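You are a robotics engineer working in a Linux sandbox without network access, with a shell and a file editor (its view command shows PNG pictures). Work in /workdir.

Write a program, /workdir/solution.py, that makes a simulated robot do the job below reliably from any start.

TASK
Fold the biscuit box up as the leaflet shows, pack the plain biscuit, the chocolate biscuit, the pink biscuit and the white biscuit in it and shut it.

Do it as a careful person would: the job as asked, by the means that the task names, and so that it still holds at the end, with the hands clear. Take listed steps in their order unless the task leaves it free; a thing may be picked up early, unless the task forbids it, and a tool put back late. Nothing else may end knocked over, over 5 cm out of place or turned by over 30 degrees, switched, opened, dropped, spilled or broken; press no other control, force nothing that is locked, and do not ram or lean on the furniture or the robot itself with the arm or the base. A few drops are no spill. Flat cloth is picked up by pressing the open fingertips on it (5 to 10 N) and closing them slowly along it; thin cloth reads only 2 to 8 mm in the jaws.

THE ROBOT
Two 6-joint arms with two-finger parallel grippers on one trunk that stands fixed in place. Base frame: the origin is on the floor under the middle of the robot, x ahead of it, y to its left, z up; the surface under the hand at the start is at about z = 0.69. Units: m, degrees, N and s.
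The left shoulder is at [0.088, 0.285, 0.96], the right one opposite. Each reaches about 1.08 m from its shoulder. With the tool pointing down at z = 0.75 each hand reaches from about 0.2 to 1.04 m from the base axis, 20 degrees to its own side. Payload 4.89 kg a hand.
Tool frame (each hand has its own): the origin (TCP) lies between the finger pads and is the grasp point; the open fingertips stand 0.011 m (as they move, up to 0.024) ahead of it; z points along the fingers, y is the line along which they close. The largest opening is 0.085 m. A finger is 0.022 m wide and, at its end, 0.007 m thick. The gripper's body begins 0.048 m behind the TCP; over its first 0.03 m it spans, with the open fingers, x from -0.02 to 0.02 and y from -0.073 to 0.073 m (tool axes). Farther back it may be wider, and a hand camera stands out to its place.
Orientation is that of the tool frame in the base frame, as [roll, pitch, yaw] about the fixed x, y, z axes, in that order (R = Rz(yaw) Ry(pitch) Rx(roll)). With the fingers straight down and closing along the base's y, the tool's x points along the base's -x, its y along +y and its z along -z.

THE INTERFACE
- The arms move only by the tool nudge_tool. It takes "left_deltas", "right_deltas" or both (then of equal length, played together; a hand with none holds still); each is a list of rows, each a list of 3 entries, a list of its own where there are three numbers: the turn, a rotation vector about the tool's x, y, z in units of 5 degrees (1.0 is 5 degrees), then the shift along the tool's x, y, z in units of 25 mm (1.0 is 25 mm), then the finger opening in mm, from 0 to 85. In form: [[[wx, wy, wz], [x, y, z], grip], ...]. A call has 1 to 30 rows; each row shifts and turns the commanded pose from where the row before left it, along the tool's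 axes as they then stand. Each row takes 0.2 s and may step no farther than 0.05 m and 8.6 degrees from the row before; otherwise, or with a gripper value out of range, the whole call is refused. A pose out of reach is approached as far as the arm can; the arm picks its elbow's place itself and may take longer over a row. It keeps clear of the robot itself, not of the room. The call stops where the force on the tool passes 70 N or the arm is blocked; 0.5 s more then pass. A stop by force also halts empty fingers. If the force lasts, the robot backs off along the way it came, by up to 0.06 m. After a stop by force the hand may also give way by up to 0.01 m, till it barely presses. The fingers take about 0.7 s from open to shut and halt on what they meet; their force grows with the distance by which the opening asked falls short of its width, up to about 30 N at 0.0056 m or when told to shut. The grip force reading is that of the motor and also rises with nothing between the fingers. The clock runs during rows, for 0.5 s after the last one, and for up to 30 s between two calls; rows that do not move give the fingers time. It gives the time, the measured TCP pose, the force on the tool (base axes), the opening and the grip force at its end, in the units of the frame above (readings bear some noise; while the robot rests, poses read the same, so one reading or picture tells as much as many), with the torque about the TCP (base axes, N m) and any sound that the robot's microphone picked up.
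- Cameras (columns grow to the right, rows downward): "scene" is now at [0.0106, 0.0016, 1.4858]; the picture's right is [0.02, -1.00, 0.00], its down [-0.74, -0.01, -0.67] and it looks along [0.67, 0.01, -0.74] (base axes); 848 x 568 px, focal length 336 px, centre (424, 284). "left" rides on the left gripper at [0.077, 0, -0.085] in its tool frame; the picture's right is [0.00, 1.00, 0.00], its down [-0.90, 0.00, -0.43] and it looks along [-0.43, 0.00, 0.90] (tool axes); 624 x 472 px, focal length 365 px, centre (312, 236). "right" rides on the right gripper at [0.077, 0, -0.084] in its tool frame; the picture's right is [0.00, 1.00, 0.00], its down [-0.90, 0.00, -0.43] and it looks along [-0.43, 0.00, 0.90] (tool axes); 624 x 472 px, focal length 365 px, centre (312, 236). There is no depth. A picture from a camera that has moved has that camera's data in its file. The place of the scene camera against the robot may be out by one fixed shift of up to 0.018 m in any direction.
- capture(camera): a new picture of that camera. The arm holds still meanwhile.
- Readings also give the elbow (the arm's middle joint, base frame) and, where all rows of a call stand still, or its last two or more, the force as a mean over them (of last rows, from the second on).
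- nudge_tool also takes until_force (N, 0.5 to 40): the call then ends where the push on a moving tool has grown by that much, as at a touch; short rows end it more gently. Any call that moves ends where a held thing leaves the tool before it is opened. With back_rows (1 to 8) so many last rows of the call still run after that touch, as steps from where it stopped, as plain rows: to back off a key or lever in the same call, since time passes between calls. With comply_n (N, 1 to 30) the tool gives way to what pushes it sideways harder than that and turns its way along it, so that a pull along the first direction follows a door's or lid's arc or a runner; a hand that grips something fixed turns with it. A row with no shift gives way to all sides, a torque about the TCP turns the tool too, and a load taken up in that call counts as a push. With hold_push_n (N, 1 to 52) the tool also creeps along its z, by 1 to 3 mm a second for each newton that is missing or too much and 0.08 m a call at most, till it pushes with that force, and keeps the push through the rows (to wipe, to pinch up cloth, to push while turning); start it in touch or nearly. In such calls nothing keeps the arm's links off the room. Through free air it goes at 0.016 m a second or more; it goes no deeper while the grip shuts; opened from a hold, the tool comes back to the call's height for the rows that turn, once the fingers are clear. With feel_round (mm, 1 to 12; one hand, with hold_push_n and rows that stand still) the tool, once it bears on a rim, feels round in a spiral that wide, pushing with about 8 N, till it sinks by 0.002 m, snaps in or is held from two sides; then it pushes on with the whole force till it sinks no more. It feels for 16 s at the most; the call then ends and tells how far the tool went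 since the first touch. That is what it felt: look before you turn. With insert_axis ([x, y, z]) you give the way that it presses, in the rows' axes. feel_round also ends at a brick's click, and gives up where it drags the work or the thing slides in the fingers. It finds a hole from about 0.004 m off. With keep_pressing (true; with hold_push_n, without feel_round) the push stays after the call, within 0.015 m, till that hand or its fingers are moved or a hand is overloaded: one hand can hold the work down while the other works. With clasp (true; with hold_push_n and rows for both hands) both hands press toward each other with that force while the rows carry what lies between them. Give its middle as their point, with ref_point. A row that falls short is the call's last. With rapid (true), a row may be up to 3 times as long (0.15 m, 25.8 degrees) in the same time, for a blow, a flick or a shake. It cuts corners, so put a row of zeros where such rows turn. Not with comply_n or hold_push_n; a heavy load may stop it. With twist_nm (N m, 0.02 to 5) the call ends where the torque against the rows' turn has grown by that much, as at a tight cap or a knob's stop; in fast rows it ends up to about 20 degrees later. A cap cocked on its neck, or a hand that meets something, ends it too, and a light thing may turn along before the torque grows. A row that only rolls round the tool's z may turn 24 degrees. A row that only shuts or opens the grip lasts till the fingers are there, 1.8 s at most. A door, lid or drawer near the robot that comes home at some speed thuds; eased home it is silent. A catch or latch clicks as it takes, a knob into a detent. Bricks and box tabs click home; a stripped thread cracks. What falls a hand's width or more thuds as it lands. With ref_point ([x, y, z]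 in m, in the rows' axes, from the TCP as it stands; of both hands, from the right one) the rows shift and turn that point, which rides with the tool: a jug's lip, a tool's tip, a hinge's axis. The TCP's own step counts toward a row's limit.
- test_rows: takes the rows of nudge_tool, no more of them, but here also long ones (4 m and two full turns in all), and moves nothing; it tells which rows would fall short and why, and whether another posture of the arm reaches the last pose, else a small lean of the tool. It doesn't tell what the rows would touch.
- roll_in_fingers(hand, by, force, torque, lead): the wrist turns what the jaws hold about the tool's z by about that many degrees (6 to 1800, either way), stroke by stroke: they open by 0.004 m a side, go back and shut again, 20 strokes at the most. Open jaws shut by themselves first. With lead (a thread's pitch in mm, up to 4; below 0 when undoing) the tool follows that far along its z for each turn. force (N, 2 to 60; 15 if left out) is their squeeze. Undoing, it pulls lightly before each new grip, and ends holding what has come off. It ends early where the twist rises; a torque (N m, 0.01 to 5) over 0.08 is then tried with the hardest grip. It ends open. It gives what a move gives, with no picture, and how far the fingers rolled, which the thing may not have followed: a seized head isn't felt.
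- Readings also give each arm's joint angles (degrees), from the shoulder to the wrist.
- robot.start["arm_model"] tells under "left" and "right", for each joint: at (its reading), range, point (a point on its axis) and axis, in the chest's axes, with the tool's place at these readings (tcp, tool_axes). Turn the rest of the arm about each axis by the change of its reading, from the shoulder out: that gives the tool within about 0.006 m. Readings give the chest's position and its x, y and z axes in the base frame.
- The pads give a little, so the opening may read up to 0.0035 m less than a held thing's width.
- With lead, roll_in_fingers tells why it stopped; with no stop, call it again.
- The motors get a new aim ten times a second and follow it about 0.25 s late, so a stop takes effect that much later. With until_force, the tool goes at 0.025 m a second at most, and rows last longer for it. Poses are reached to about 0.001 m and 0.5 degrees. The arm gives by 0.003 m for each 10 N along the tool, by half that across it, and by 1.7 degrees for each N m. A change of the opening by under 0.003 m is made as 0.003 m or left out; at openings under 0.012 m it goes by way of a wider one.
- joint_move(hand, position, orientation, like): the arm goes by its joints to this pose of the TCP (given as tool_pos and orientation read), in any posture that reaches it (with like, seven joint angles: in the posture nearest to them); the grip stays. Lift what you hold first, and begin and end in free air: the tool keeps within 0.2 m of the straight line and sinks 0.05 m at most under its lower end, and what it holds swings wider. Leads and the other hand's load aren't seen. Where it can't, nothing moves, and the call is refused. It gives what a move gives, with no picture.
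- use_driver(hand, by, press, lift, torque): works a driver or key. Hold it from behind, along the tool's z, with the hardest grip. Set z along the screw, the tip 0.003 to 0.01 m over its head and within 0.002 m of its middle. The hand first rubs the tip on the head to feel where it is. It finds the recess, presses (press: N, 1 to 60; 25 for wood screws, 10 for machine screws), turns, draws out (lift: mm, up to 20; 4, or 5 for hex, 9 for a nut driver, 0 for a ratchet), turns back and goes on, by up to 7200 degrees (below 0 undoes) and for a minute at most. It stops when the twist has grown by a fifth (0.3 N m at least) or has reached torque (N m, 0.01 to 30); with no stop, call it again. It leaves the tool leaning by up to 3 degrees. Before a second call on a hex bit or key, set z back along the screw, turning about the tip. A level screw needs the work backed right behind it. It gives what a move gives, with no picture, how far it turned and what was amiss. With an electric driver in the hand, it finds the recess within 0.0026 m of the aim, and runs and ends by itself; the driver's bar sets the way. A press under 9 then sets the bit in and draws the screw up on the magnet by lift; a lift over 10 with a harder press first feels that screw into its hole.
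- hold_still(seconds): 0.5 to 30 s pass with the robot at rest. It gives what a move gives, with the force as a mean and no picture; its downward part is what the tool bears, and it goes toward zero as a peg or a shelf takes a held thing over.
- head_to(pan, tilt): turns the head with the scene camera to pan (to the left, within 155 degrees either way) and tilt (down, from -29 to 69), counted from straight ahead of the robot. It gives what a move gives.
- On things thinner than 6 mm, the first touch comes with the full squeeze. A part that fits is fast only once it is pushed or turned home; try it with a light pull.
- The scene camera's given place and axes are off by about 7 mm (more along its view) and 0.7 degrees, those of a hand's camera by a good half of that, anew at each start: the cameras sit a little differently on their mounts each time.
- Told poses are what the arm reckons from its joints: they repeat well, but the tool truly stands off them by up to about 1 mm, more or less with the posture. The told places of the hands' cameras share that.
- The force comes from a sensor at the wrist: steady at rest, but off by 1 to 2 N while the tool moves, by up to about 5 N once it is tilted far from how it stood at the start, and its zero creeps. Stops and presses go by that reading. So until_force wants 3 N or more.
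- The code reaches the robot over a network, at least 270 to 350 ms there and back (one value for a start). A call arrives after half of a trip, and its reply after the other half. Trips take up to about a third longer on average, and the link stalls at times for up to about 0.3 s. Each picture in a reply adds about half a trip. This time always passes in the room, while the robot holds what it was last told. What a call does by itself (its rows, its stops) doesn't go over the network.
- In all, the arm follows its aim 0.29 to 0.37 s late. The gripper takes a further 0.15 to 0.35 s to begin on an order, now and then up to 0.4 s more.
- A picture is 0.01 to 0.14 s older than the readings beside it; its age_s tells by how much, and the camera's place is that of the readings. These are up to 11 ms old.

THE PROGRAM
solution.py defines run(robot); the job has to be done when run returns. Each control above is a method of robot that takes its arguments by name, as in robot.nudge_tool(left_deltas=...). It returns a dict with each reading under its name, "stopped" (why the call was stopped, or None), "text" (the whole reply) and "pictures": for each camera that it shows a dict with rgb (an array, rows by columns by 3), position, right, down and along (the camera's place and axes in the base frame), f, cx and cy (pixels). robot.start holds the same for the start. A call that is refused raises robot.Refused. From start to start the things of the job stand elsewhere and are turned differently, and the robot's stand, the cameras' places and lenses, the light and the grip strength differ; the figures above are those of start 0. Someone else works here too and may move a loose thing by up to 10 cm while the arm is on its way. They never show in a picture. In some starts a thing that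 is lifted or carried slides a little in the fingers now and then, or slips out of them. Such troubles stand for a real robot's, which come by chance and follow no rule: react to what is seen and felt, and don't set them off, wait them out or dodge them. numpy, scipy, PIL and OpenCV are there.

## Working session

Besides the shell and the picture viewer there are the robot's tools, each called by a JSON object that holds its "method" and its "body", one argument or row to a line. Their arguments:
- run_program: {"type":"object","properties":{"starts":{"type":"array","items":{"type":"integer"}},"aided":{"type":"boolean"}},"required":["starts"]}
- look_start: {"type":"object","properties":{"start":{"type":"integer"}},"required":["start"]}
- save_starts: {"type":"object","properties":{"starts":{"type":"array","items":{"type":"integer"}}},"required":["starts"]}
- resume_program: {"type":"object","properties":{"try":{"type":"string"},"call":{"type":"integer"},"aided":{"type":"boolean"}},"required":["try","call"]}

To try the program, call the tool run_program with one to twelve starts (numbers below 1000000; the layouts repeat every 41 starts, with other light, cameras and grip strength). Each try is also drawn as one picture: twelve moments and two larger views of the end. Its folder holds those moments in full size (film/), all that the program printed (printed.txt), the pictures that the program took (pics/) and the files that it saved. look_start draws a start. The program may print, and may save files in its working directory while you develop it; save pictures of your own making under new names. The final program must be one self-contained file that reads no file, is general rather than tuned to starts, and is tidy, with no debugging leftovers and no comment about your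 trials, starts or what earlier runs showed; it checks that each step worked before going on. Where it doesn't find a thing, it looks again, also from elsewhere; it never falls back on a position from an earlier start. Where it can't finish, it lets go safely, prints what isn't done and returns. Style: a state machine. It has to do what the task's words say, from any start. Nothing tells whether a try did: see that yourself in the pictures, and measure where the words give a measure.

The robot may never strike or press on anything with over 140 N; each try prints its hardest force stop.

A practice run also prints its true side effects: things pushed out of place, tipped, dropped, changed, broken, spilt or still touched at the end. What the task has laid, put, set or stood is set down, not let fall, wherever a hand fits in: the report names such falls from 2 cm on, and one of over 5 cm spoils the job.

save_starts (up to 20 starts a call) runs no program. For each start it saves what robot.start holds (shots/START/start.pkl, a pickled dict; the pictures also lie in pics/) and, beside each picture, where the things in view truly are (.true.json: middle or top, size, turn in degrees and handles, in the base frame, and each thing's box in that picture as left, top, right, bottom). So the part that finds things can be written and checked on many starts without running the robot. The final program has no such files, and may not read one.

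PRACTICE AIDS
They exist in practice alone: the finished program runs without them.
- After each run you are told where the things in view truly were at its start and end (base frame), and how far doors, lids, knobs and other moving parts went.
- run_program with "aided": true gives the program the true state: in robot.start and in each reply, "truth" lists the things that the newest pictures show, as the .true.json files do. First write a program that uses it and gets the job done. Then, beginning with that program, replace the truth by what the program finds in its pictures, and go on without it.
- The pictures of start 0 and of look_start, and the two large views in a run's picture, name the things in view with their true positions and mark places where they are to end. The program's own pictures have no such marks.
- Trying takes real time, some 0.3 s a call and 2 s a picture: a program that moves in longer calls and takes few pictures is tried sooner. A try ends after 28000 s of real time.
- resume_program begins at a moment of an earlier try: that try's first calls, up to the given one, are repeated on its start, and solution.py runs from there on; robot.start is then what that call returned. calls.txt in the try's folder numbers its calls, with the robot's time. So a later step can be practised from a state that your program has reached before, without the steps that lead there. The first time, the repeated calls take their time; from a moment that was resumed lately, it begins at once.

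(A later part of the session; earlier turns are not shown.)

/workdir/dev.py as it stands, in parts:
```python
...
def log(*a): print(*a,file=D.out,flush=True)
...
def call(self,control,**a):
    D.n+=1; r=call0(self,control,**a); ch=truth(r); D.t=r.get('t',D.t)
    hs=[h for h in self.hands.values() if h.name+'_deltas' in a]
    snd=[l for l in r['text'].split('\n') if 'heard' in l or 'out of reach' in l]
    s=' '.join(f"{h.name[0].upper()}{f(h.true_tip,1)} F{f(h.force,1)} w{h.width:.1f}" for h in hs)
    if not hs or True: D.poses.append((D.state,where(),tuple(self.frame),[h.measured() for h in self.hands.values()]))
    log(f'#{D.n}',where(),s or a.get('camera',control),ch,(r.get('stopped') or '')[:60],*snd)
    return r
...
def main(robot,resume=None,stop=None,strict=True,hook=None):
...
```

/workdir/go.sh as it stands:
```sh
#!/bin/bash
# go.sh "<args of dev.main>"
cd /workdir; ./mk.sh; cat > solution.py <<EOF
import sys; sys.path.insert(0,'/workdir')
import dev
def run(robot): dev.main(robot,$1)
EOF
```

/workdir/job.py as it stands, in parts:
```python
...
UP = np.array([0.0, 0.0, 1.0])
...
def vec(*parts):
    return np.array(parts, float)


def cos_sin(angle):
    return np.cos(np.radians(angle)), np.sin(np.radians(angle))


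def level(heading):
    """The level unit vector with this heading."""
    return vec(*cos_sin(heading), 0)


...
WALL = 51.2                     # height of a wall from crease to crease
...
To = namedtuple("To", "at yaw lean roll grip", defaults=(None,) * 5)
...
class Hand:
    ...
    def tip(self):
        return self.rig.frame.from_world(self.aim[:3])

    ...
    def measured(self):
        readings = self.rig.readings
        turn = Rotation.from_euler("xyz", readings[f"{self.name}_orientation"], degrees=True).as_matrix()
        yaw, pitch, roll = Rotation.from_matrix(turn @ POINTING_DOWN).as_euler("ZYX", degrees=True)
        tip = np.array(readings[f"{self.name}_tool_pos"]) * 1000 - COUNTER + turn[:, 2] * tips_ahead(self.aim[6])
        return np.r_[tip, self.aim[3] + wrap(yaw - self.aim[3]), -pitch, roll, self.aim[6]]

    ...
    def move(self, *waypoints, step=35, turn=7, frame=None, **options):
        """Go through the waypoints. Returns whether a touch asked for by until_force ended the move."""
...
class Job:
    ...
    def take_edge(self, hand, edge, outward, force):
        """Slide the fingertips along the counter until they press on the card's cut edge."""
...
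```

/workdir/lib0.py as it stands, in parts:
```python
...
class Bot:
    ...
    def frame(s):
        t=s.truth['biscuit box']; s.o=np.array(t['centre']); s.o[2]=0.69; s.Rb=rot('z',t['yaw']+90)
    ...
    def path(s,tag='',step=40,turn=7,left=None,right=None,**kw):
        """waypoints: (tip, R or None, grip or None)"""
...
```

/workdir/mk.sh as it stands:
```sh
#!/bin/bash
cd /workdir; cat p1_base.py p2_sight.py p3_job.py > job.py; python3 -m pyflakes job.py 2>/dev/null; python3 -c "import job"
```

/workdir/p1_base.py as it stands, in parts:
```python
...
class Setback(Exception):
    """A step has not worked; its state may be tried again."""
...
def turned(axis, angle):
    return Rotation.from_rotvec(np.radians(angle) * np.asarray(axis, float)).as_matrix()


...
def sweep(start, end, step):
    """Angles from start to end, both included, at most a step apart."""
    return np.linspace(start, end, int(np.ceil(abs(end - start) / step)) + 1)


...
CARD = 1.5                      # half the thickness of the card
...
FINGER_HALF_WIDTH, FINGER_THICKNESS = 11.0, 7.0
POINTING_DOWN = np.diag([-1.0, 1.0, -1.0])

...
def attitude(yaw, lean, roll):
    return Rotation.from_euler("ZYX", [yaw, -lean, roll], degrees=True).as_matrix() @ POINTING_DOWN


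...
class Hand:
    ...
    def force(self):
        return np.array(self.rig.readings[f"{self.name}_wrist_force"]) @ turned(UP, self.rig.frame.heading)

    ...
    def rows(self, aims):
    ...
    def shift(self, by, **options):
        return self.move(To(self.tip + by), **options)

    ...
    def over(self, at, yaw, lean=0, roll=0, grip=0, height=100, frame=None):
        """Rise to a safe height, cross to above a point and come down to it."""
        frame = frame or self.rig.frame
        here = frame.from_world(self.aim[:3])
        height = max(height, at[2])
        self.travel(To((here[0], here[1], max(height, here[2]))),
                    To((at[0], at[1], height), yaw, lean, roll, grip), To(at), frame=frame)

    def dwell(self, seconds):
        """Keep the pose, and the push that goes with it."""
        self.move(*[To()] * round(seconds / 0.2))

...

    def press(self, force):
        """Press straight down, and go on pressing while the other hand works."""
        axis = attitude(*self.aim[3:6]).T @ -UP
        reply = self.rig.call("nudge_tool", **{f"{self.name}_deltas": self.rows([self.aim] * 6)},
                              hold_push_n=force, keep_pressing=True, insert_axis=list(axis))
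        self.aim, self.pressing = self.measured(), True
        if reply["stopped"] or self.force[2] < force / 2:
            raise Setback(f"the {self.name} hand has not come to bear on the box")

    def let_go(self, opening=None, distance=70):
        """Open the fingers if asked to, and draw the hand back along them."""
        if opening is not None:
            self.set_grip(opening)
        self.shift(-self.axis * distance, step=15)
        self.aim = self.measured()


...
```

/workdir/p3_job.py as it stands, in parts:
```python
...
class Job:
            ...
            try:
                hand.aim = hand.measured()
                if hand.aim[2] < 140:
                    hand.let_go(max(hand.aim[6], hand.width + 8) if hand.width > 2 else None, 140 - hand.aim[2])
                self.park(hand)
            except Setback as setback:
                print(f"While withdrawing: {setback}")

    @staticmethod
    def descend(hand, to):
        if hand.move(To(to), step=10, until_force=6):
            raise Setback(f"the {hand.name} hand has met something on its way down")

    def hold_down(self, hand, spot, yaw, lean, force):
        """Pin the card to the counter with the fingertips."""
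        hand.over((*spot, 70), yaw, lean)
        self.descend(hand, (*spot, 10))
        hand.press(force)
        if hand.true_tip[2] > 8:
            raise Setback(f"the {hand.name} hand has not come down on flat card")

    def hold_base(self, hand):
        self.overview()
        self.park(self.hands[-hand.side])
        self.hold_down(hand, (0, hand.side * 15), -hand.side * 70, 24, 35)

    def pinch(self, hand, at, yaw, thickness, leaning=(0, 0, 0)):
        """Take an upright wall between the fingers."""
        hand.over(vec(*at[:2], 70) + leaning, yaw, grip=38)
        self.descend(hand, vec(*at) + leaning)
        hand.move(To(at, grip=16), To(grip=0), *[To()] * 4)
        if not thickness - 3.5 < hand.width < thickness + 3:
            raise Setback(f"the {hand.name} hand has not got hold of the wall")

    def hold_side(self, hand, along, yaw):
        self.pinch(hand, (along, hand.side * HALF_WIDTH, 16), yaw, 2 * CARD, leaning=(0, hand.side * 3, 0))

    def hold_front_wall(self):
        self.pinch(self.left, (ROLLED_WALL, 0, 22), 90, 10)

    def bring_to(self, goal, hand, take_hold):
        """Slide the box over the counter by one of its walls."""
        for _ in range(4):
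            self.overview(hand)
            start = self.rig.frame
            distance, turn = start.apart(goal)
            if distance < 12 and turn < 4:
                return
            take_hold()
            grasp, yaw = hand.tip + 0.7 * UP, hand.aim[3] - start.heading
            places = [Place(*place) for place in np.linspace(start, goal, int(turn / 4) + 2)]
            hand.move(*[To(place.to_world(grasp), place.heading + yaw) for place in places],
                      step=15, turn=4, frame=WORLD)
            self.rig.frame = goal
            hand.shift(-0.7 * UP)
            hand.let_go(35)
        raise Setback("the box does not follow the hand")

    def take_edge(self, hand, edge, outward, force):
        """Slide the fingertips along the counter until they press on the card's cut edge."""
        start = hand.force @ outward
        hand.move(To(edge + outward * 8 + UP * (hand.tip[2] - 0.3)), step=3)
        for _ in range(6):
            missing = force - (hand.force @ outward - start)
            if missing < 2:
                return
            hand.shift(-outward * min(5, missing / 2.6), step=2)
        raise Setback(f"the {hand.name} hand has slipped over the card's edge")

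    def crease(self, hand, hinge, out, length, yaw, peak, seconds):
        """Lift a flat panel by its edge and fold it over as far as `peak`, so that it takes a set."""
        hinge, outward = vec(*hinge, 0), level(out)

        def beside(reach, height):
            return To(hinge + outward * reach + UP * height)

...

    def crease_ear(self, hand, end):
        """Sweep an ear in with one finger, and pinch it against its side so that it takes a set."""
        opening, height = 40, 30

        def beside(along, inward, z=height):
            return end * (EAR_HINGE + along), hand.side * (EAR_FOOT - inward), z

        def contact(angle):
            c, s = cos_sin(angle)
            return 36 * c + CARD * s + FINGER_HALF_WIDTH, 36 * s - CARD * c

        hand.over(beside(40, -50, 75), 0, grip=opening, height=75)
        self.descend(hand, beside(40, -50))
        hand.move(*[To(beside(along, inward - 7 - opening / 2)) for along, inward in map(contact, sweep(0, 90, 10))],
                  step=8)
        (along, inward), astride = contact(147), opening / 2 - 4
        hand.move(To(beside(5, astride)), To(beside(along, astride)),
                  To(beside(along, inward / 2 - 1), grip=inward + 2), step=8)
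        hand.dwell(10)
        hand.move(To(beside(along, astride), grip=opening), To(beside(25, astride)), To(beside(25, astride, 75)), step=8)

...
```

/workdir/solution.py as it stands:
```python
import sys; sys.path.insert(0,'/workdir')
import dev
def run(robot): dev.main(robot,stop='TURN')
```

{"method": "run_program", "body": {
  "starts": [5],
  "aided": true
}}

```text
start 5: the program ran to its end; ended at 86 s after 30 calls; force stops 0; side effects: box is still touched; picture: runs/037_start5/film.png
truly, at the start (base frame, m): biscuit box middle [0.647, -0.064, 0.691], turned -111.0 degrees; plain biscuit middle [0.643, 0.148, 0.708], turned -15.0 degrees; biscuit box inside top [0.648, -0.065, 0.693], turned -111.0 degrees; chocolate biscuit middle [0.664, 0.231, 0.708], turned 35.0 degrees; pink biscuit middle [0.554, 0.174, 0.708], turned 85.0 degrees; white biscuit middle [0.575, 0.256, 0.708], turned 135.0 degrees; biscuit tray middle [0.61, 0.202, 0.694], turned 75.0 degrees; biscuit box right side middle [0.607, -0.169, 0.691], turned to -0.0 degrees (shut 90.0, open 0.0); biscuit box right back ear middle [0.702, -0.205, 0.691], turned to 0.0 degrees (shut 90.0, open 0.0); biscuit box back wall middle [0.742, -0.1, 0.691], turned to -0.0 degrees (shut 90.0, open 0.0); biscuit box left front ear middle [0.59, 0.077, 0.691], turned to -0.0 degrees (shut 90.0, open 0.0); biscuit box right front ear middle [0.511, -0.132, 0.691], turned to -0.0 degrees (shut 90.0, open 0.0); biscuit box right lid wing middle [0.8, -0.231, 0.691], turned to 0.0 degrees (shut 90.0, open 0.0); biscuit box front wall middle [0.551, -0.028, 0.691], turned to -0.0 degrees (shut 90.0, open 0.0); biscuit box lid middle [0.833, -0.135, 0.691], turned to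 0.0 degrees (shut 90.0, open 0.0); box leaflet middle [0.864, 0.302, 0.823], turned -89.0 degrees
truly, at the end (base frame, m): biscuit box middle [0.649, -0.063, 0.691], turned -111.0 degrees; plain biscuit middle [0.643, 0.148, 0.708], turned -15.0 degrees; biscuit box inside top [0.651, -0.063, 0.693], turned -111.0 degrees; chocolate biscuit middle [0.664, 0.231, 0.708], turned 35.0 degrees; pink biscuit middle [0.554, 0.174, 0.708], turned 85.0 degrees; white biscuit middle [0.575, 0.256, 0.708], turned 135.0 degrees; biscuit box left side middle [0.689, 0.042, 0.692], turned to 0.0 degrees (shut 90.0, open 0.0); biscuit box right side middle [0.609, -0.167, 0.691], turned to 0.0 degrees (shut 90.0, open 0.0); biscuit box front wall middle [0.554, -0.026, 0.692], turned to 0.0 degrees (shut 90.0, open 0.0); biscuit box back wall middle [0.744, -0.1, 0.691], turned to 0.0 degrees (shut 90.0, open 0.0); biscuit box wall top middle [0.527, -0.015, 0.692], turned to -0.0 degrees (shut 90.0, open 0.0); biscuit box left front ear middle [0.594, 0.079, 0.692], turned to 0.0 degrees (shut 90.0, open 0.0); biscuit box right front ear middle [0.513, -0.13, 0.692], turned to 0.0 degrees (shut 90.0, open 0.0); biscuit box left back ear middle [0.784, 0.005, 0.692], turned to 0.0 degrees (shut 90.0, open 0.0); biscuit box right back ear middle [0.704, -0.204, 0.692], turned to 0.0 degrees (shut 90.0, open 0.0); biscuit box inner wall middle [0.5, -0.005, 0.692], turned to -0.0 degrees (shut 90.0, open 0.0)
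truly, parts that move: biscuit box right side turns from 90 (shut) to 0 (open) degrees: -0 at the start, -0 to -0 on the way, 0 at the end; biscuit box right back ear turns from 90 (shut) to 0 (open) degrees: 0 at the start, 0 to 0 on the way, 0 at the end; biscuit box back wall turns from 90 (shut) to 0 (open) degrees: -0 at the start, -0 to -0 on the way, 0 at the end; biscuit box left front ear turns from 90 (shut) to 0 (open) degrees: -0 at the start, -0 to -0 on the way, 0 at the end; biscuit box right front ear turns from 90 (shut) to 0 (open) degrees: -0 at the start, -0 to -0 on the way, 0 at the end; biscuit box right lid wing turns from 90 (shut) to 0 (open) degrees: 0 at the start, 0 to 0 on the way, 0 at the end; biscuit box front wall turns from 90 (shut) to 0 (open) degrees: -0 at the start, -0 to -0 on the way, 0 at the end; biscuit box lid turns from 90 (shut) to 0 (open) degrees: 0 at the start, 0 to 0 on the way, 0 at the end
```

```bash
cd /workdir && R=$(ls -td runs/* | head -1); tail -n +14 $R/log.txt | cut -c1-150; cat $R/printed.txt
```

```text
   fit scene err (-1.0,1.1,-0.0) 324 1.00 0.5 (-2.1,1.2,11.7,-0.2,0.2,0.2)
== RIGHT_SIDE after call 9 t=24 
#10 locate:715 R(-40.1,0.0,169.1) F(0.2,0.5,-1.2) w0.0  
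#11 locate:716 right  
   fit right err (-0.9,1.2,-0.0) 181 1.00 0.3 
#12 park:775 R(-43.1,-409.5,229.8) F(0.3,1.3,-0.1) w0.0  
#13 hold_down:795 L(0.8,15.5,69.3) F(0.2,-2.4,-0.2) w0.0  
#14 hold_down:796 L(0.8,16.2,9.9) F(0.6,-1.9,-0.3) w0.0  
#15 hold_down:797 L(1.4,16.2,6.2) F(-11.7,-2.7,35.9) w0.0  
#16 locate_held:732 R(0.5,-140.5,109.4) F(-0.5,0.4,-0.5) w0.0  
#17 locate_held:733 right  
   fit right err (0.1,1.3,-0.1) 144 0.97 0.2 
#18 crease:866 R(0.7,-157.0,30.2) F(0.3,1.0,-0.2) w0.0  
#19 crease:867 R(0.6,-157.7,4.8) F(0.4,0.6,-0.5) w0.0  
#20 crease:868 R(1.0,-156.8,0.3) F(0.8,-0.0,1.0) w0.0  stopped in row 5 (right hand): the force on the tool changed
#21 take_edge:841 R(-0.4,-149.7,0.3) F(1.7,-11.8,2.4) w0.0  
#22 take_edge:846 R(-0.3,-149.6,0.3) F(1.8,-13.2,2.4) w0.0  
#23 crease:874 R(-0.5,-138.8,23.8) F(0.5,0.9,-0.8) w0.0  
#24 crease:875 R(-0.9,-157.2,0.5) F(0.2,0.6,-0.4) w0.0  
#25 take_edge:841 R(-1.1,-149.0,0.5) F(1.1,-9.6,1.9) w0.0  
#26 crease:878 R(-0.4,-65.6,29.3) F(0.4,1.2,-0.3) w0.0 box(649,-62,1,-21,0) 
#27 crease:879 R(-0.4,-65.6,29.4) F(0.5,1.0,-0.3) w0.0  
#28 crease:879 R(-0.4,-65.6,29.4) F(0.6,0.7,-0.4) w0.0  
#29 crease:881 R(-0.6,-126.5,70.4) F(0.0,1.3,-1.2) w0.0  
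!! SETBACK the panel has slipped off the fingertips
#30  scene  
== END 30 t=86 
```

```bash
cd /workdir && head -32 runs/013_start3/log.txt | cut -c1-150; grep -h -B3 -A3 lift1 runs/025_start3/log.txt | cut -c1-110 | head -30
```

```text
#1  L(-0.9,479.4,230.2) F(0.3,0.1,-0.1) w85 R(-0.0,-169.6,100.0) F(0.0,0.3,0.5) w0  box(0,0,1,y0,t0) 
#3 press L(0.3,10.8,6.2) F(-6.8,4.1,34.8) w0 R(-0.6,-169.6,100.8) F(0.0,0.2,0.2) w0  box(0,0,1,y0,t0) 
#8 edge R(1.1,-148.6,0.3) F(0.3,-5.7,1.1) w0  box(1,-1,1,y0,t0) 
#9 edge R(1.2,-148.5,0.4) F(-0.4,-16.9,1.0) w0  box(1,0,1,y0,t0) 
#10 lift1 R(1.4,-142.3,25.1) F(-0.4,-15.4,3.1) w0 RS=29 box(1,0,1,y0,t0) 
#12 edge R(-0.1,-147.7,0.3) F(-2.2,-7.8,1.3) w0 RS=9 box(1,0,1,y0,t0) 
#13 fold R(-0.1,-66.9,31.5) F(-1.0,-5.7,3.3) w0 RS=137 RF=-4 RB=-4 box(1,0,1,y0,t0) 
#15 dwell R(0.1,-66.6,31.2) F(-0.2,-5.2,2.7) w0 RS=138 RF=-6 RB=-6 box(1,0,1,y0,t0) 
#16 back R(-0.1,-124.5,69.4) F(0.1,0.2,-0.5) w0 RS=82 RF=-1 RB=-1 box(1,0,1,y0,t0) 
#19 press L(-0.7,149.3,97.8) F(1.0,-0.4,1.5) w0 R(-0.6,-10.5,6.2) F(-10.1,-0.6,35.2) w0 RS=82 RF=-1 RB=-1 box(1,0,1,y0,t0) 
#24 edge L(-0.2,148.2,0.1) F(-0.4,4.9,1.9) w0 RS=82 RF=-1 RB=-1 box(1,0,1,y0,t0) 
#25 edge L(0.0,147.7,0.3) F(0.5,15.7,2.3) w0 RS=82 RF=-1 RB=-1 box(1,-1,1,y0,t0) 
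#26 lift1 L(0.2,141.4,24.2) F(0.8,15.6,2.7) w0 LS=28 RS=82 RF=-1 RB=-1 box(1,-1,1,y0,t0) 
#28 edge L(-0.3,146.6,0.0) F(1.3,3.8,1.0) w0 LS=8 RS=82 RF=-1 RB=-1 box(1,-1,1,y0,t0) 
#29 edge L(-0.3,146.4,0.1) F(0.0,11.2,1.5) w0 LS=8 RS=82 RF=-1 RB=-1 box(1,-1,1,y0,t0) 
#30 fold L(-0.4,66.6,31.2) F(0.6,4.6,4.3) w0 LS=136 RS=82 LF=-4 LB=-3 RF=-1 RB=-1 box(2,-1,1,y0,t0) 
#32 dwell L(-0.2,66.2,30.8) F(0.8,4.3,3.5) w0 LS=137 RS=82 LF=-6 LB=-6 RF=-1 RB=-1 box(2,-1,1,y0,t0) 
#33 back L(-0.3,125.3,69.3) F(0.5,-0.1,0.0) w0 RS=82 LS=82 RF=-1 LF=-1 RB=-1 LB=-1 box(2,-1,1,y0,t0) 
#36 ear90 L(-86.4,80.2,29.7) F(-1.1,0.7,0.4) w40 LF=85 RS=82 LS=88 RF=-1 RB=-1 LB=-1 box(2,-1,1,y0,t0) 
#37 ear L(-55.2,79.7,29.6) F(0.8,-0.1,0.6) w21 LF=148 LS=86 RS=82 RF=-1 RB=-1 LB=-1 box(2,-1,1,y0,t0) 
#39 dwell L(-55.2,79.7,29.6) F(0.7,0.1,0.4) w21 LF=148 LS=86 RS=82 RF=-1 RB=-1 LB=-1 box(2,-1,1,y0,t0) 
#41 back L(-97.7,73.8,74.9) F(0.1,-0.1,-0.1) w40 RS=82 LF=88 LS=82 RF=-1 RB=-1 LB=-1 box(2,-1,1,y0,t0) 
#43 ear90 L(86.4,80.7,29.2) F(1.4,0.8,0.5) w40 LB=94 RS=82 LS=91 LF=88 RF=-1 RB=-1 box(2,-1,1,y0,t0) 
#44 ear L(54.1,79.8,29.4) F(0.3,-0.3,0.2) w23 LB=150 LS=85 RS=82 LF=88 RF=-1 RB=-1 box(2,-1,1,y0,t0) 
#46 dwell L(54.3,79.9,29.4) F(0.5,0.2,0.2) w23 LB=150 LS=85 RS=82 LF=88 RF=-1 RB=-1 box(3,-1,1,y0,t0) 
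#48 back L(97.9,73.3,74.0) F(0.1,0.2,-0.1) w40 LB=90 RS=82 LF=88 LS=82 RF=-1 RB=-1 box(3,-1,1,y0,t0) 
#49  L(-0.2,169.6,99.6) F(0.1,-0.1,-0.1) w40 RS=82 LF=88 LS=82 LB=90 RF=-1 RB=-1 box(3,-1,1,y0,t0) 
#52 press L(0.5,9.6,6.1) F(-9.0,5.0,35.4) w0 R(0.0,-149.4,100.1) F(-0.2,-0.2,-0.4) w0 LS=82 LF=88 LB=90 RS=82 RF=-1 RB=-1 box(3,-1,1,y0,t0) 
#55 ear90 R(-86.1,-80.2,29.5) F(-0.5,0.2,0.6) w40 RF=89 LS=82 LF=88 LB=90 RS=91 RB=-1 box(0,0,1,y0,t0) 
#56 ear R(-54.9,-79.3,29.7) F(0.3,0.5,-0.3) w23 RF=147 RS=87 LS=82 LF=88 LB=90 RB=-1 box(0,0,1,y0,t0) 
#58 dwell R(-54.8,-79.4,29.7) F(0.9,-0.1,0.1) w23 RF=147 RS=87 LS=82 LF=88 LB=90 RB=-1 box(0,0,1,y0,t0) 
#60 back R(-98.0,-72.5,74.4) F(0.7,0.4,-0.6) w40 RF=88 LS=82 LF=88 LB=90 RS=82 RB=-1 box(0,-1,1,y0,t0) 
#9 press L(199.4,23.8,6.9) F(-10.3,2.3,34.0) w0 R(69.1,-166.4,121.0) F(0.4,0.7,0.0) w0 LB=90 RB=88 RS=89 LS=90
#14 edge R(210.4,-136.1,0.4) F(-1.5,-11.4,2.4) w0 LB=90 RB=88 LS=90 RS=89 IW=91 LF=90 WT=88 FW=89 box(0,0,2,y0
#15 edge R(210.6,-136.0,0.4) F(0.9,-14.2,2.0) w0 LB=90 RB=88 LS=90 RS=89 IW=91 LF=90 WT=88 FW=89 box(0,0,2,y0,
#16 lift1 R(210.9,-131.2,19.8) F(1.4,-17.0,2.8) w0 RW=27 LB=90 RB=88 LS=90 RS=89 IW=91 LF=90 WT=88 FW=89 box(0
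#18 edge R(209.6,-135.4,0.4) F(-1.0,-11.3,0.9) w0 RW=8 LB=90 RB=88 LS=90 RS=89 IW=91 LF=90 WT=88 FW=89 box(0,0
#19 fold R(209.8,-64.9,15.3) F(-1.3,-2.3,3.0) w0 RW=156 LB=90 RB=88 LS=90 RS=89 IW=91 LF=90 WT=88 FW=89 box(0,
#21 dwell R(209.7,-64.5,14.8) F(1.9,-0.6,2.6) w0 RW=157 LB=90 RB=88 LS=90 RS=89 IW=91 LF=90 WT=88 FW=89 box(0,
--
#24 press L(160.2,50.7,6.7) F(-9.9,3.8,34.5) w0 R(209.3,-112.6,69.9) F(0.3,-0.2,-0.2) w0 RW=94 LB=90 RB=88 LS=
#29 edge R(324.6,-1.0,1.3) F(13.2,-0.2,-0.2) w0 FL=1 LB=90 RW=94 RB=88 LS=90 RS=89 LF=90 IW=91 WT=88 box(0,0,2
#30 edge R(324.4,-1.5,1.5) F(15.9,-1.2,-0.3) w0 FL=1 LB=90 RW=94 RB=88 LS=90 RS=89 LF=90 IW=91 WT=88 box(-0,1,
#31 lift1 R(318.7,-2.0,21.6) F(13.0,-2.7,2.5) w0 FL=30 LB=90 RW=94 RB=88 LS=90 RS=89 LF=90 IW=91 WT=88 box(-0,
#33 edge R(323.0,-0.2,3.0) F(11.2,0.9,1.4) w0 FL=13 LB=90 RW=94 RB=88 LS=90 RS=89 LF=90 IW=91 WT=88 box(-0,1,2
#35 fold R(249.7,-0.4,12.3) F(0.3,-0.5,3.2) w0 FL=164 LB=90 RW=94 RB=88 LS=90 RS=89 LF=90 IW=91 WT=88 box(-0,1
#37 dwell R(249.7,-0.4,11.9) F(0.5,-0.1,2.5) w0 FL=165 LB=90 RW=94 RB=88 LS=90 RS=89 LF=90 IW=91 WT=88 box(-0,
--
#42 press L(148.8,169.2,98.3) F(0.7,-0.5,2.5) w0 R(199.9,-24.8,7.2) F(-12.6,0.2,35.3) w0 RW=94 FL=99 RB=88 LB=
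#47 edge L(210.5,136.3,0.1) F(0.0,11.4,2.6) w0 RW=94 FL=99 RB=88 LB=90 RS=89 LS=90 IW=91 box(0,0,2,y0,t0) 
#48 edge L(211.6,135.9,0.0) F(-0.5,13.9,3.0) w0 RW=94 FL=99 RB=88 LB=90 RS=89 LS=90 IW=91 box(1,-1,2,y0,t0) 
#49 lift1 L(211.4,131.6,18.5) F(2.1,14.7,1.5) w0 LW=25 RW=94 FL=99 RB=88 LB=90 RS=89 LS=90 IW=91 box(1,-1,2,y0
#51 edge L(210.7,134.7,0.1) F(0.6,11.6,1.4) w0 LW=7 RW=94 FL=99 RB=88 LB=90 RS=89 LS=90 IW=91 box(2,-1,2,y0,t0
#52 fold L(208.9,66.5,18.5) F(1.8,1.5,3.9) w0 LW=148 RW=94 FL=99 RB=88 LB=90 RS=89 LS=90 IW=91 box(2,-1,2,y0,t
#54 dwell L(208.6,66.4,18.1) F(1.7,1.4,3.2) w0 LW=149 RW=94 FL=99 RB=88 LB=90 RS=89 LS=90 IW=91 box(2,-1,2,y0,
```

```bash
cd /workdir && cat > w/x1.py <<'E'
import sys; sys.path.insert(0,'/workdir')
import dev
from job import *
def hook(job):
    job.rig.call('hold_still',seconds=.5)
    for h in job.hands.values(): h.aim[6]=0; h.aim=h.measured()
    job.left.pressing=True
    h=job.right; h.aim[3]=job.rig.frame.heading+90; h.aim=h.measured(); out=level(-90); L=WALL
    for F in (12,16,20):
        h.move(To((0,-158,h.tip[2])),To((0,-158,4.5)),To((0,-158,1.5)),To((0,-158,.4)))
        job.take_edge(h,vec(0,-138.5,0),out,F+1.5)
        st=h.tip
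        for t in (2,4,7,10):
            c,s=cos_sin(t); h.move(To(st+L*((c-1)*out+s*UP)),step=9)
    raise SystemExit
def run(robot): dev.main(robot,('037_start5','RIGHT_SIDE'),hook=hook)
E
cp w/x1.py solution.py; cat > l.sh <<'E'
#!/bin/bash
# l.sh [pattern to start from] [width]
cd /workdir; R=$(ls -td runs/* | head -1); echo $R; sed -n "/${1:-.}/,\$p" $R/log.txt | sed 's/stopped in row \([0-9]*\) ([a-z]* hand): /S\1 /;s/the force on the tool.*/touch/' | cut -c1-${2:-150}; cat $R/printed.txt
E
chmod +x l.sh
```

```text
(no output)
```

{"method": "resume_program", "body": {
  "try": "037_start5",
  "call": 20,
  "aided": true
}}

```text
start 5: the program ran to its end; ended at 86 s after 23 calls; force stops 0; side effects: box is still touched; box right side is still touched; picture: runs/038_start5/film.png
truly, at the start (base frame, m): biscuit box middle [0.647, -0.064, 0.691], turned -111.0 degrees; plain biscuit middle [0.643, 0.148, 0.708], turned -15.0 degrees; biscuit box inside top [0.648, -0.065, 0.693], turned -111.0 degrees; chocolate biscuit middle [0.664, 0.231, 0.708], turned 35.0 degrees; pink biscuit middle [0.554, 0.174, 0.708], turned 85.0 degrees; white biscuit middle [0.575, 0.256, 0.708], turned 135.0 degrees; biscuit tray middle [0.61, 0.202, 0.694], turned 75.0 degrees; biscuit box right side middle [0.607, -0.169, 0.691], turned to -0.0 degrees (shut 90.0, open 0.0); biscuit box right back ear middle [0.702, -0.205, 0.691], turned to 0.0 degrees (shut 90.0, open 0.0); biscuit box back wall middle [0.742, -0.1, 0.691], turned to -0.0 degrees (shut 90.0, open 0.0); biscuit box left front ear middle [0.59, 0.077, 0.691], turned to -0.0 degrees (shut 90.0, open 0.0); biscuit box right front ear middle [0.511, -0.132, 0.691], turned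 to -0.0 degrees (shut 90.0, open 0.0); biscuit box right lid wing middle [0.8, -0.231, 0.691], turned to 0.0 degrees (shut 90.0, open 0.0); biscuit box front wall middle [0.551, -0.028, 0.691], turned to -0.0 degrees (shut 90.0, open 0.0); biscuit box lid middle [0.833, -0.135, 0.691], turned to 0.0 degrees (shut 90.0, open 0.0); box leaflet middle [0.864, 0.302, 0.823], turned -89.0 degrees
truly, at the end (base frame, m): biscuit box middle [0.65, -0.061, 0.691], turned -111.0 degrees; plain biscuit middle [0.643, 0.148, 0.708], turned -15.0 degrees; biscuit box inside top [0.652, -0.062, 0.693], turned -111.0 degrees; chocolate biscuit middle [0.664, 0.231, 0.708], turned 35.0 degrees; pink biscuit middle [0.554, 0.174, 0.708], turned 85.0 degrees; white biscuit middle [0.575, 0.256, 0.708], turned 135.0 degrees; biscuit box right side middle [0.61, -0.166, 0.695], turned to 7.5 degrees (shut 90.0, open 0.0); biscuit box left side middle [0.69, 0.044, 0.692], turned to 0.0 degrees (shut 90.0, open 0.0); biscuit box front wall middle [0.554, -0.025, 0.692], turned to 0.0 degrees (shut 90.0, open 0.0); biscuit box right front ear middle [0.514, -0.129, 0.695], turned to 0.0 degrees (shut 90.0, open 0.0); biscuit box back wall middle [0.745, -0.098, 0.692], turned to 0.0 degrees (shut 90.0, open 0.0); biscuit box right back ear middle [0.705, -0.202, 0.695], turned to 0.0 degrees (shut 90.0, open 0.0); biscuit box wall top middle [0.527, -0.014, 0.692], turned to -0.0 degrees (shut 90.0, open 0.0); biscuit box left front ear middle [0.594, 0.08, 0.692], turned to 0.0 degrees (shut 90.0, open 0.0); biscuit box left back ear middle [0.785, 0.007, 0.692], turned to 0.0 degrees (shut 90.0, open 0.0); biscuit box inner wall middle [0.501, -0.004, 0.692], turned to -0.0 degrees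 (shut 90.0, open 0.0)
truly, parts that move: biscuit box right side turns from 90 (shut) to 0 (open) degrees: -0 at the start, -0 to 7.6 on the way, 7.5 at the end; biscuit box right back ear turns from 90 (shut) to 0 (open) degrees: 0 at the start, 0 to 0 on the way, 0 at the end; biscuit box back wall turns from 90 (shut) to 0 (open) degrees: -0 at the start, -0 to -0 on the way, 0 at the end; biscuit box left front ear turns from 90 (shut) to 0 (open) degrees: -0 at the start, -0 to -0 on the way, 0 at the end; biscuit box right front ear turns from 90 (shut) to 0 (open) degrees: -0 at the start, -0 to -0 on the way, 0 at the end; biscuit box right lid wing turns from 90 (shut) to 0 (open) degrees: 0 at the start, 0 to 0 on the way, 0 at the end; biscuit box front wall turns from 90 (shut) to 0 (open) degrees: -0 at the start, -0 to -0 on the way, 0 at the end; biscuit box lid turns from 90 (shut) to 0 (open) degrees: 0 at the start, 0 to 0 on the way, 0 at the end
```

```bash
cd /workdir && ./l.sh
```

```text
runs/038_start5
#10  hold_still  
#11  R(0.0,-157.8,0.4) F(0.0,0.2,1.0) w0.0  
#12 take_edge:841 R(-0.0,-149.3,0.4) F(0.7,-9.4,3.0) w0.0  
#13 take_edge:846 R(0.1,-149.2,0.4) F(-0.4,-13.7,3.4) w0.0  
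#14  R(0.2,-148.9,0.4) F(0.1,-13.0,1.2) w0.0  
#15  R(0.1,-148.5,2.0) F(2.9,-11.9,-0.1) w0.0  
#16  R(0.3,-148.2,4.3) F(3.0,-11.8,-1.4) w0.0 RS=4 
#17  R(0.2,-148.0,7.0) F(3.0,-11.6,-1.3) w0.0 RS=8 
#18  R(0.2,-157.0,0.4) F(0.6,1.3,1.3) w0.0 RS=0 
#19 take_edge:841 R(0.1,-148.4,0.3) F(1.4,-7.9,2.1) w0.0  
#20 take_edge:846 R(0.1,-148.2,0.4) F(0.6,-16.8,3.4) w0.0  
#21  R(0.1,-147.8,0.4) F(1.4,-16.2,0.9) w0.0  
#22  R(0.1,-147.6,1.6) F(1.9,-16.0,-0.8) w0.0 box(649,-63,1,-21,0) 
#23  R(0.2,-147.2,3.8) F(1.6,-15.0,-1.0) w0.0 RS=4 
#24  R(0.0,-146.9,7.0) F(1.9,-13.6,-1.4) w0.0 RS=8 
#25  R(0.3,-156.7,0.4) F(1.1,0.7,1.2) w0.0 RS=0 
#26 take_edge:841 R(-0.3,-147.6,0.2) F(0.3,-6.2,2.3) w0.0  
#27 take_edge:846 R(0.1,-146.0,0.6) F(0.1,-17.1,3.0) w0.0  
#28 take_edge:846 R(0.2,-145.9,0.6) F(0.7,-20.5,5.5) w0.0  
#29  R(0.2,-145.8,0.6) F(1.4,-19.5,0.2) w0.0  
#30  R(0.4,-145.7,1.8) F(1.7,-18.5,-1.4) w0.0 box(650,-61,1,-21,0) 
#31  R(0.3,-145.3,4.0) F(2.2,-18.5,-1.0) w0.0 RS=4 
#32  R(0.1,-144.7,6.8) F(1.6,-17.3,-0.8) w0.0 RS=8 
== END 32 t=86 RS=8
```

```bash
cd /workdir && python3 - <<'E'
s=open('p1_base.py').read()
a=s.index('    def press(self'); b=s.index('    def let_go(')
s=s[:a]+'''    def press(self, force):
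        """Press straight down, without dragging sideways, and go on while the other hand works."""
        for _ in range(3):
            eased = self.aim.copy()
            if self.pressing:
                eased[:2] += (turned(UP, self.rig.frame.heading) @ self.force)[:2] / STIFFNESS
            reply = self.rig.call("nudge_tool", **{f"{self.name}_deltas": self.rows([eased] * 6)}, hold_push_n=force,
                                  keep_pressing=True, insert_axis=list(attitude(*self.aim[3:6]).T @ -UP))
            self.aim, self.pressing = self.measured(), True
            if reply["stopped"] or self.force[2] < force / 2:
                raise Setback(f"the {self.name} hand has not come to bear on the box")
            if np.linalg.norm(self.force[:2]) < force / 8:
                return

'''+s[b:]
s=s.replace("POINTING_DOWN = np","STIFFNESS = 2.6                 # N for each mm that the fingertips are held back from their aim\nPOINTING_DOWN = np")
open('p1_base.py','w').write(s)
s=open('p3_job.py').read()
a=s.index('    def take_edge(self'); b=s.index('    def crease_ear(')
s=s[:a]+'''    @staticmethod
    def bear_on_edge(hand, outward, force, unloaded):
        """Push the fingertips against the card's cut edge with this force; False if they ride over it."""
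        for _ in range(4):
            missing = force - (hand.force - unloaded) @ outward
            if missing < 2:
                return True
            hand.shift(-outward * min(5, missing / STIFFNESS), step=2)
        return False

    def lift_edge(self, hand, edge, outward, length, force):
        """Raise a flat panel a little way, by friction on its edge. Returns whether it came along."""
        clear, floor = edge + outward * (FINGER_HALF_WIDTH + 8), self.floor[hand.side]
        hand.move(To(clear + UP * hand.tip[2]), *[To(clear + UP * (floor + z)) for z in (4, 1, 0)])
        unloaded = hand.force
        hand.move(To(edge + outward * (FINGER_HALF_WIDTH - 3) + UP * floor), step=3)
        for angles in ((0, 2, 4, 6, 9), (9, 12, 15, 18), (18, 22, 25, 28)):
            if not self.bear_on_edge(hand, outward, force, unloaded):
                return False
            arc = np.array([length * (c * outward + s * UP) for c, s in map(cos_sin, angles)])
            hand.move(*map(To, hand.tip + arc[1:] - arc[0]))
            if (hand.force - unloaded) @ outward < 4:
                return False
        return True

    def crease(self, hand, hinge, out, length, yaw, peak, seconds):
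        """Lift a flat panel by its edge and fold it over as far as `peak`, so that it takes a set."""
        hinge, outward = vec(*hinge, 0), level(out)

        def beside(reach, height):
            return To(hinge + outward * reach + UP * height)

        def at_edge(angle):
            c, s = cos_sin(angle)
            bite = 4 * np.clip((60 - angle) / 30, 0, 1)
            return beside(length * c + CARD * s + FINGER_HALF_WIDTH - bite, max(1, CARD + length * s - 10))

        def on_face(angle):
            c, s = cos_sin(angle)
            return beside((length - 8) * c + CARD * s + FINGER_HALF_WIDTH, CARD + (length - 8) * s - CARD * c)

        clear = length + FINGER_HALF_WIDTH + 8
        hand.over(beside(clear, 30).at, yaw)
        self.descend(hand, beside(clear, 5).at)
        if hand.move(beside(clear, -4), step=2, until_force=3):
            self.floor[hand.side] = hand.tip[2]
        if not any(self.lift_edge(hand, hinge + outward * length, outward, length, force) for force in (16, 19, 22)):
            raise Setback("the panel's edge slips off the fingertips")
        hand.move(beside(clear, hand.tip[2]), *[beside(clear, self.floor[hand.side] + z) for z in (4.5, 1.5, 0.5)])
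        unloaded = hand.force
        hand.move(beside(clear - 11.7, self.floor[hand.side] + 0.3), step=3)
        self.bear_on_edge(hand, outward, 10, unloaded)
        hand.move(*map(at_edge, sweep(15, 85, 5)), *map(on_face, sweep(90, peak, 5)), step=9)
        hand.dwell(seconds)
        pushing = hand.force
        hand.move(*map(on_face, sweep(peak, 50, 10)), beside(40, 40), beside(40, 70), step=9)
        if np.linalg.norm(pushing - hand.force) < 2:
            raise Setback("the panel has slipped off the fingertips")

'''+s[b:]
s=s.replace("-hand.side * 70, 24, 35)","-hand.side * 70, 24, 42)")
open('p3_job.py','w').write(s)
E
./go.sh "('037_start5','RIGHT_SIDE'),stop='TURN'"
```

```text
(no output)
```

{"method": "resume_program", "body": {
  "try": "037_start5",
  "call": 9,
  "aided": true
}}

```text
start 5: the program ran to its end; ended at 507 s after 170 calls; force stops 0; side effects: none; picture: runs/039_start5/film.png
truly, at the start (base frame, m): biscuit box middle [0.647, -0.064, 0.691], turned -111.0 degrees; plain biscuit middle [0.643, 0.148, 0.708], turned -15.0 degrees; biscuit box inside top [0.648, -0.065, 0.693], turned -111.0 degrees; chocolate biscuit middle [0.664, 0.231, 0.708], turned 35.0 degrees; pink biscuit middle [0.554, 0.174, 0.708], turned 85.0 degrees; white biscuit middle [0.575, 0.256, 0.708], turned 135.0 degrees; biscuit tray middle [0.61, 0.202, 0.694], turned 75.0 degrees; biscuit box right side middle [0.607, -0.169, 0.691], turned to -0.0 degrees (shut 90.0, open 0.0); biscuit box right back ear middle [0.702, -0.205, 0.691], turned to 0.0 degrees (shut 90.0, open 0.0); biscuit box back wall middle [0.742, -0.1, 0.691], turned to -0.0 degrees (shut 90.0, open 0.0); biscuit box left front ear middle [0.59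, 0.077, 0.691], turned to -0.0 degrees (shut 90.0, open 0.0); biscuit box right front ear middle [0.511, -0.132, 0.691], turned to -0.0 degrees (shut 90.0, open 0.0); biscuit box right lid wing middle [0.8, -0.231, 0.691], turned to 0.0 degrees (shut 90.0, open 0.0); biscuit box front wall middle [0.551, -0.028, 0.691], turned to -0.0 degrees (shut 90.0, open 0.0); biscuit box lid middle [0.833, -0.135, 0.691], turned to 0.0 degrees (shut 90.0, open 0.0); box leaflet middle [0.864, 0.302, 0.823], turned -89.0 degrees
truly, at the end (base frame, m): biscuit box middle [0.626, -0.16, 0.692], turned -90.0 degrees; plain biscuit middle [0.643, 0.148, 0.708], turned -15.0 degrees; biscuit box inside top [0.628, -0.16, 0.693], turned -90.0 degrees; pink biscuit middle [0.554, 0.174, 0.708], turned 85.0 degrees; biscuit box left side middle [0.626, -0.07, 0.717], turned to 82.0 degrees (shut 90.0, open 0.0); biscuit box left back ear middle [0.703, -0.098, 0.721], turned to 82.4 degrees (shut 90.0, open 0.0); biscuit box left front ear middle [0.552, -0.099, 0.721], turned to 88.0 degrees (shut 90.0, open 0.0); biscuit box right front ear middle [0.551, -0.221, 0.721], turned to 86.2 degrees (shut 90.0, open 0.0); biscuit box front wall middle [0.524, -0.16, 0.692], turned to 0.0 degrees (shut 90.0, open 0.0); biscuit box wall top middle [0.495, -0.16, 0.692], turned to 0.8 degrees (shut 90.0, open 0.0); biscuit box inner wall middle [0.466, -0.16, 0.692], turned to 1.0 degrees (shut 90.0, open 0.0); biscuit box right side middle [0.626, -0.25, 0.717], turned to 82.1 degrees (shut 90.0, open 0.0); biscuit box back wall middle [0.728, -0.16, 0.692], turned to 0.0 degrees (shut 90.0, open 0.0); biscuit box right back ear middle [0.7, -0.222, 0.721], turned to 87.8 degrees (shut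 90.0, open 0.0); biscuit box left lid wing middle [0.829, -0.059, 0.692], turned to 0.1 degrees (shut 90.0, open 0.0); biscuit box lid middle [0.825, -0.161, 0.692], turned to -0.0 degrees (shut 90.0, open 0.0)
truly, parts that move: biscuit box right side turns from 90 (shut) to 0 (open) degrees: -0 at the start, -0 to 137.8 on the way, 82.1 at the end; biscuit box right back ear turns from 90 (shut) to 0 (open) degrees: 0 at the start, -6.6 to 147.7 on the way, 87.8 at the end; biscuit box back wall turns from 90 (shut) to 0 (open) degrees: -0 at the start, -0.1 to 11.3 on the way, 0 at the end; biscuit box left front ear turns from 90 (shut) to 0 (open) degrees: -0 at the start, -5.3 to 147.6 on the way, 88 at the end; biscuit box right front ear turns from 90 (shut) to 0 (open) degrees: -0 at the start, -6.6 to 145.2 on the way, 86.2 at the end; biscuit box right lid wing turns from 90 (shut) to 0 (open) degrees: 0 at the start, 0 to 0 on the way, 0 at the end; biscuit box front wall turns from 90 (shut) to 0 (open) degrees: -0 at the start, -0.5 to 0.4 on the way, 0 at the end; biscuit box lid turns from 90 (shut) to 0 (open) degrees: 0 at the start, 0 to 0.1 on the way, -0 at the end
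```

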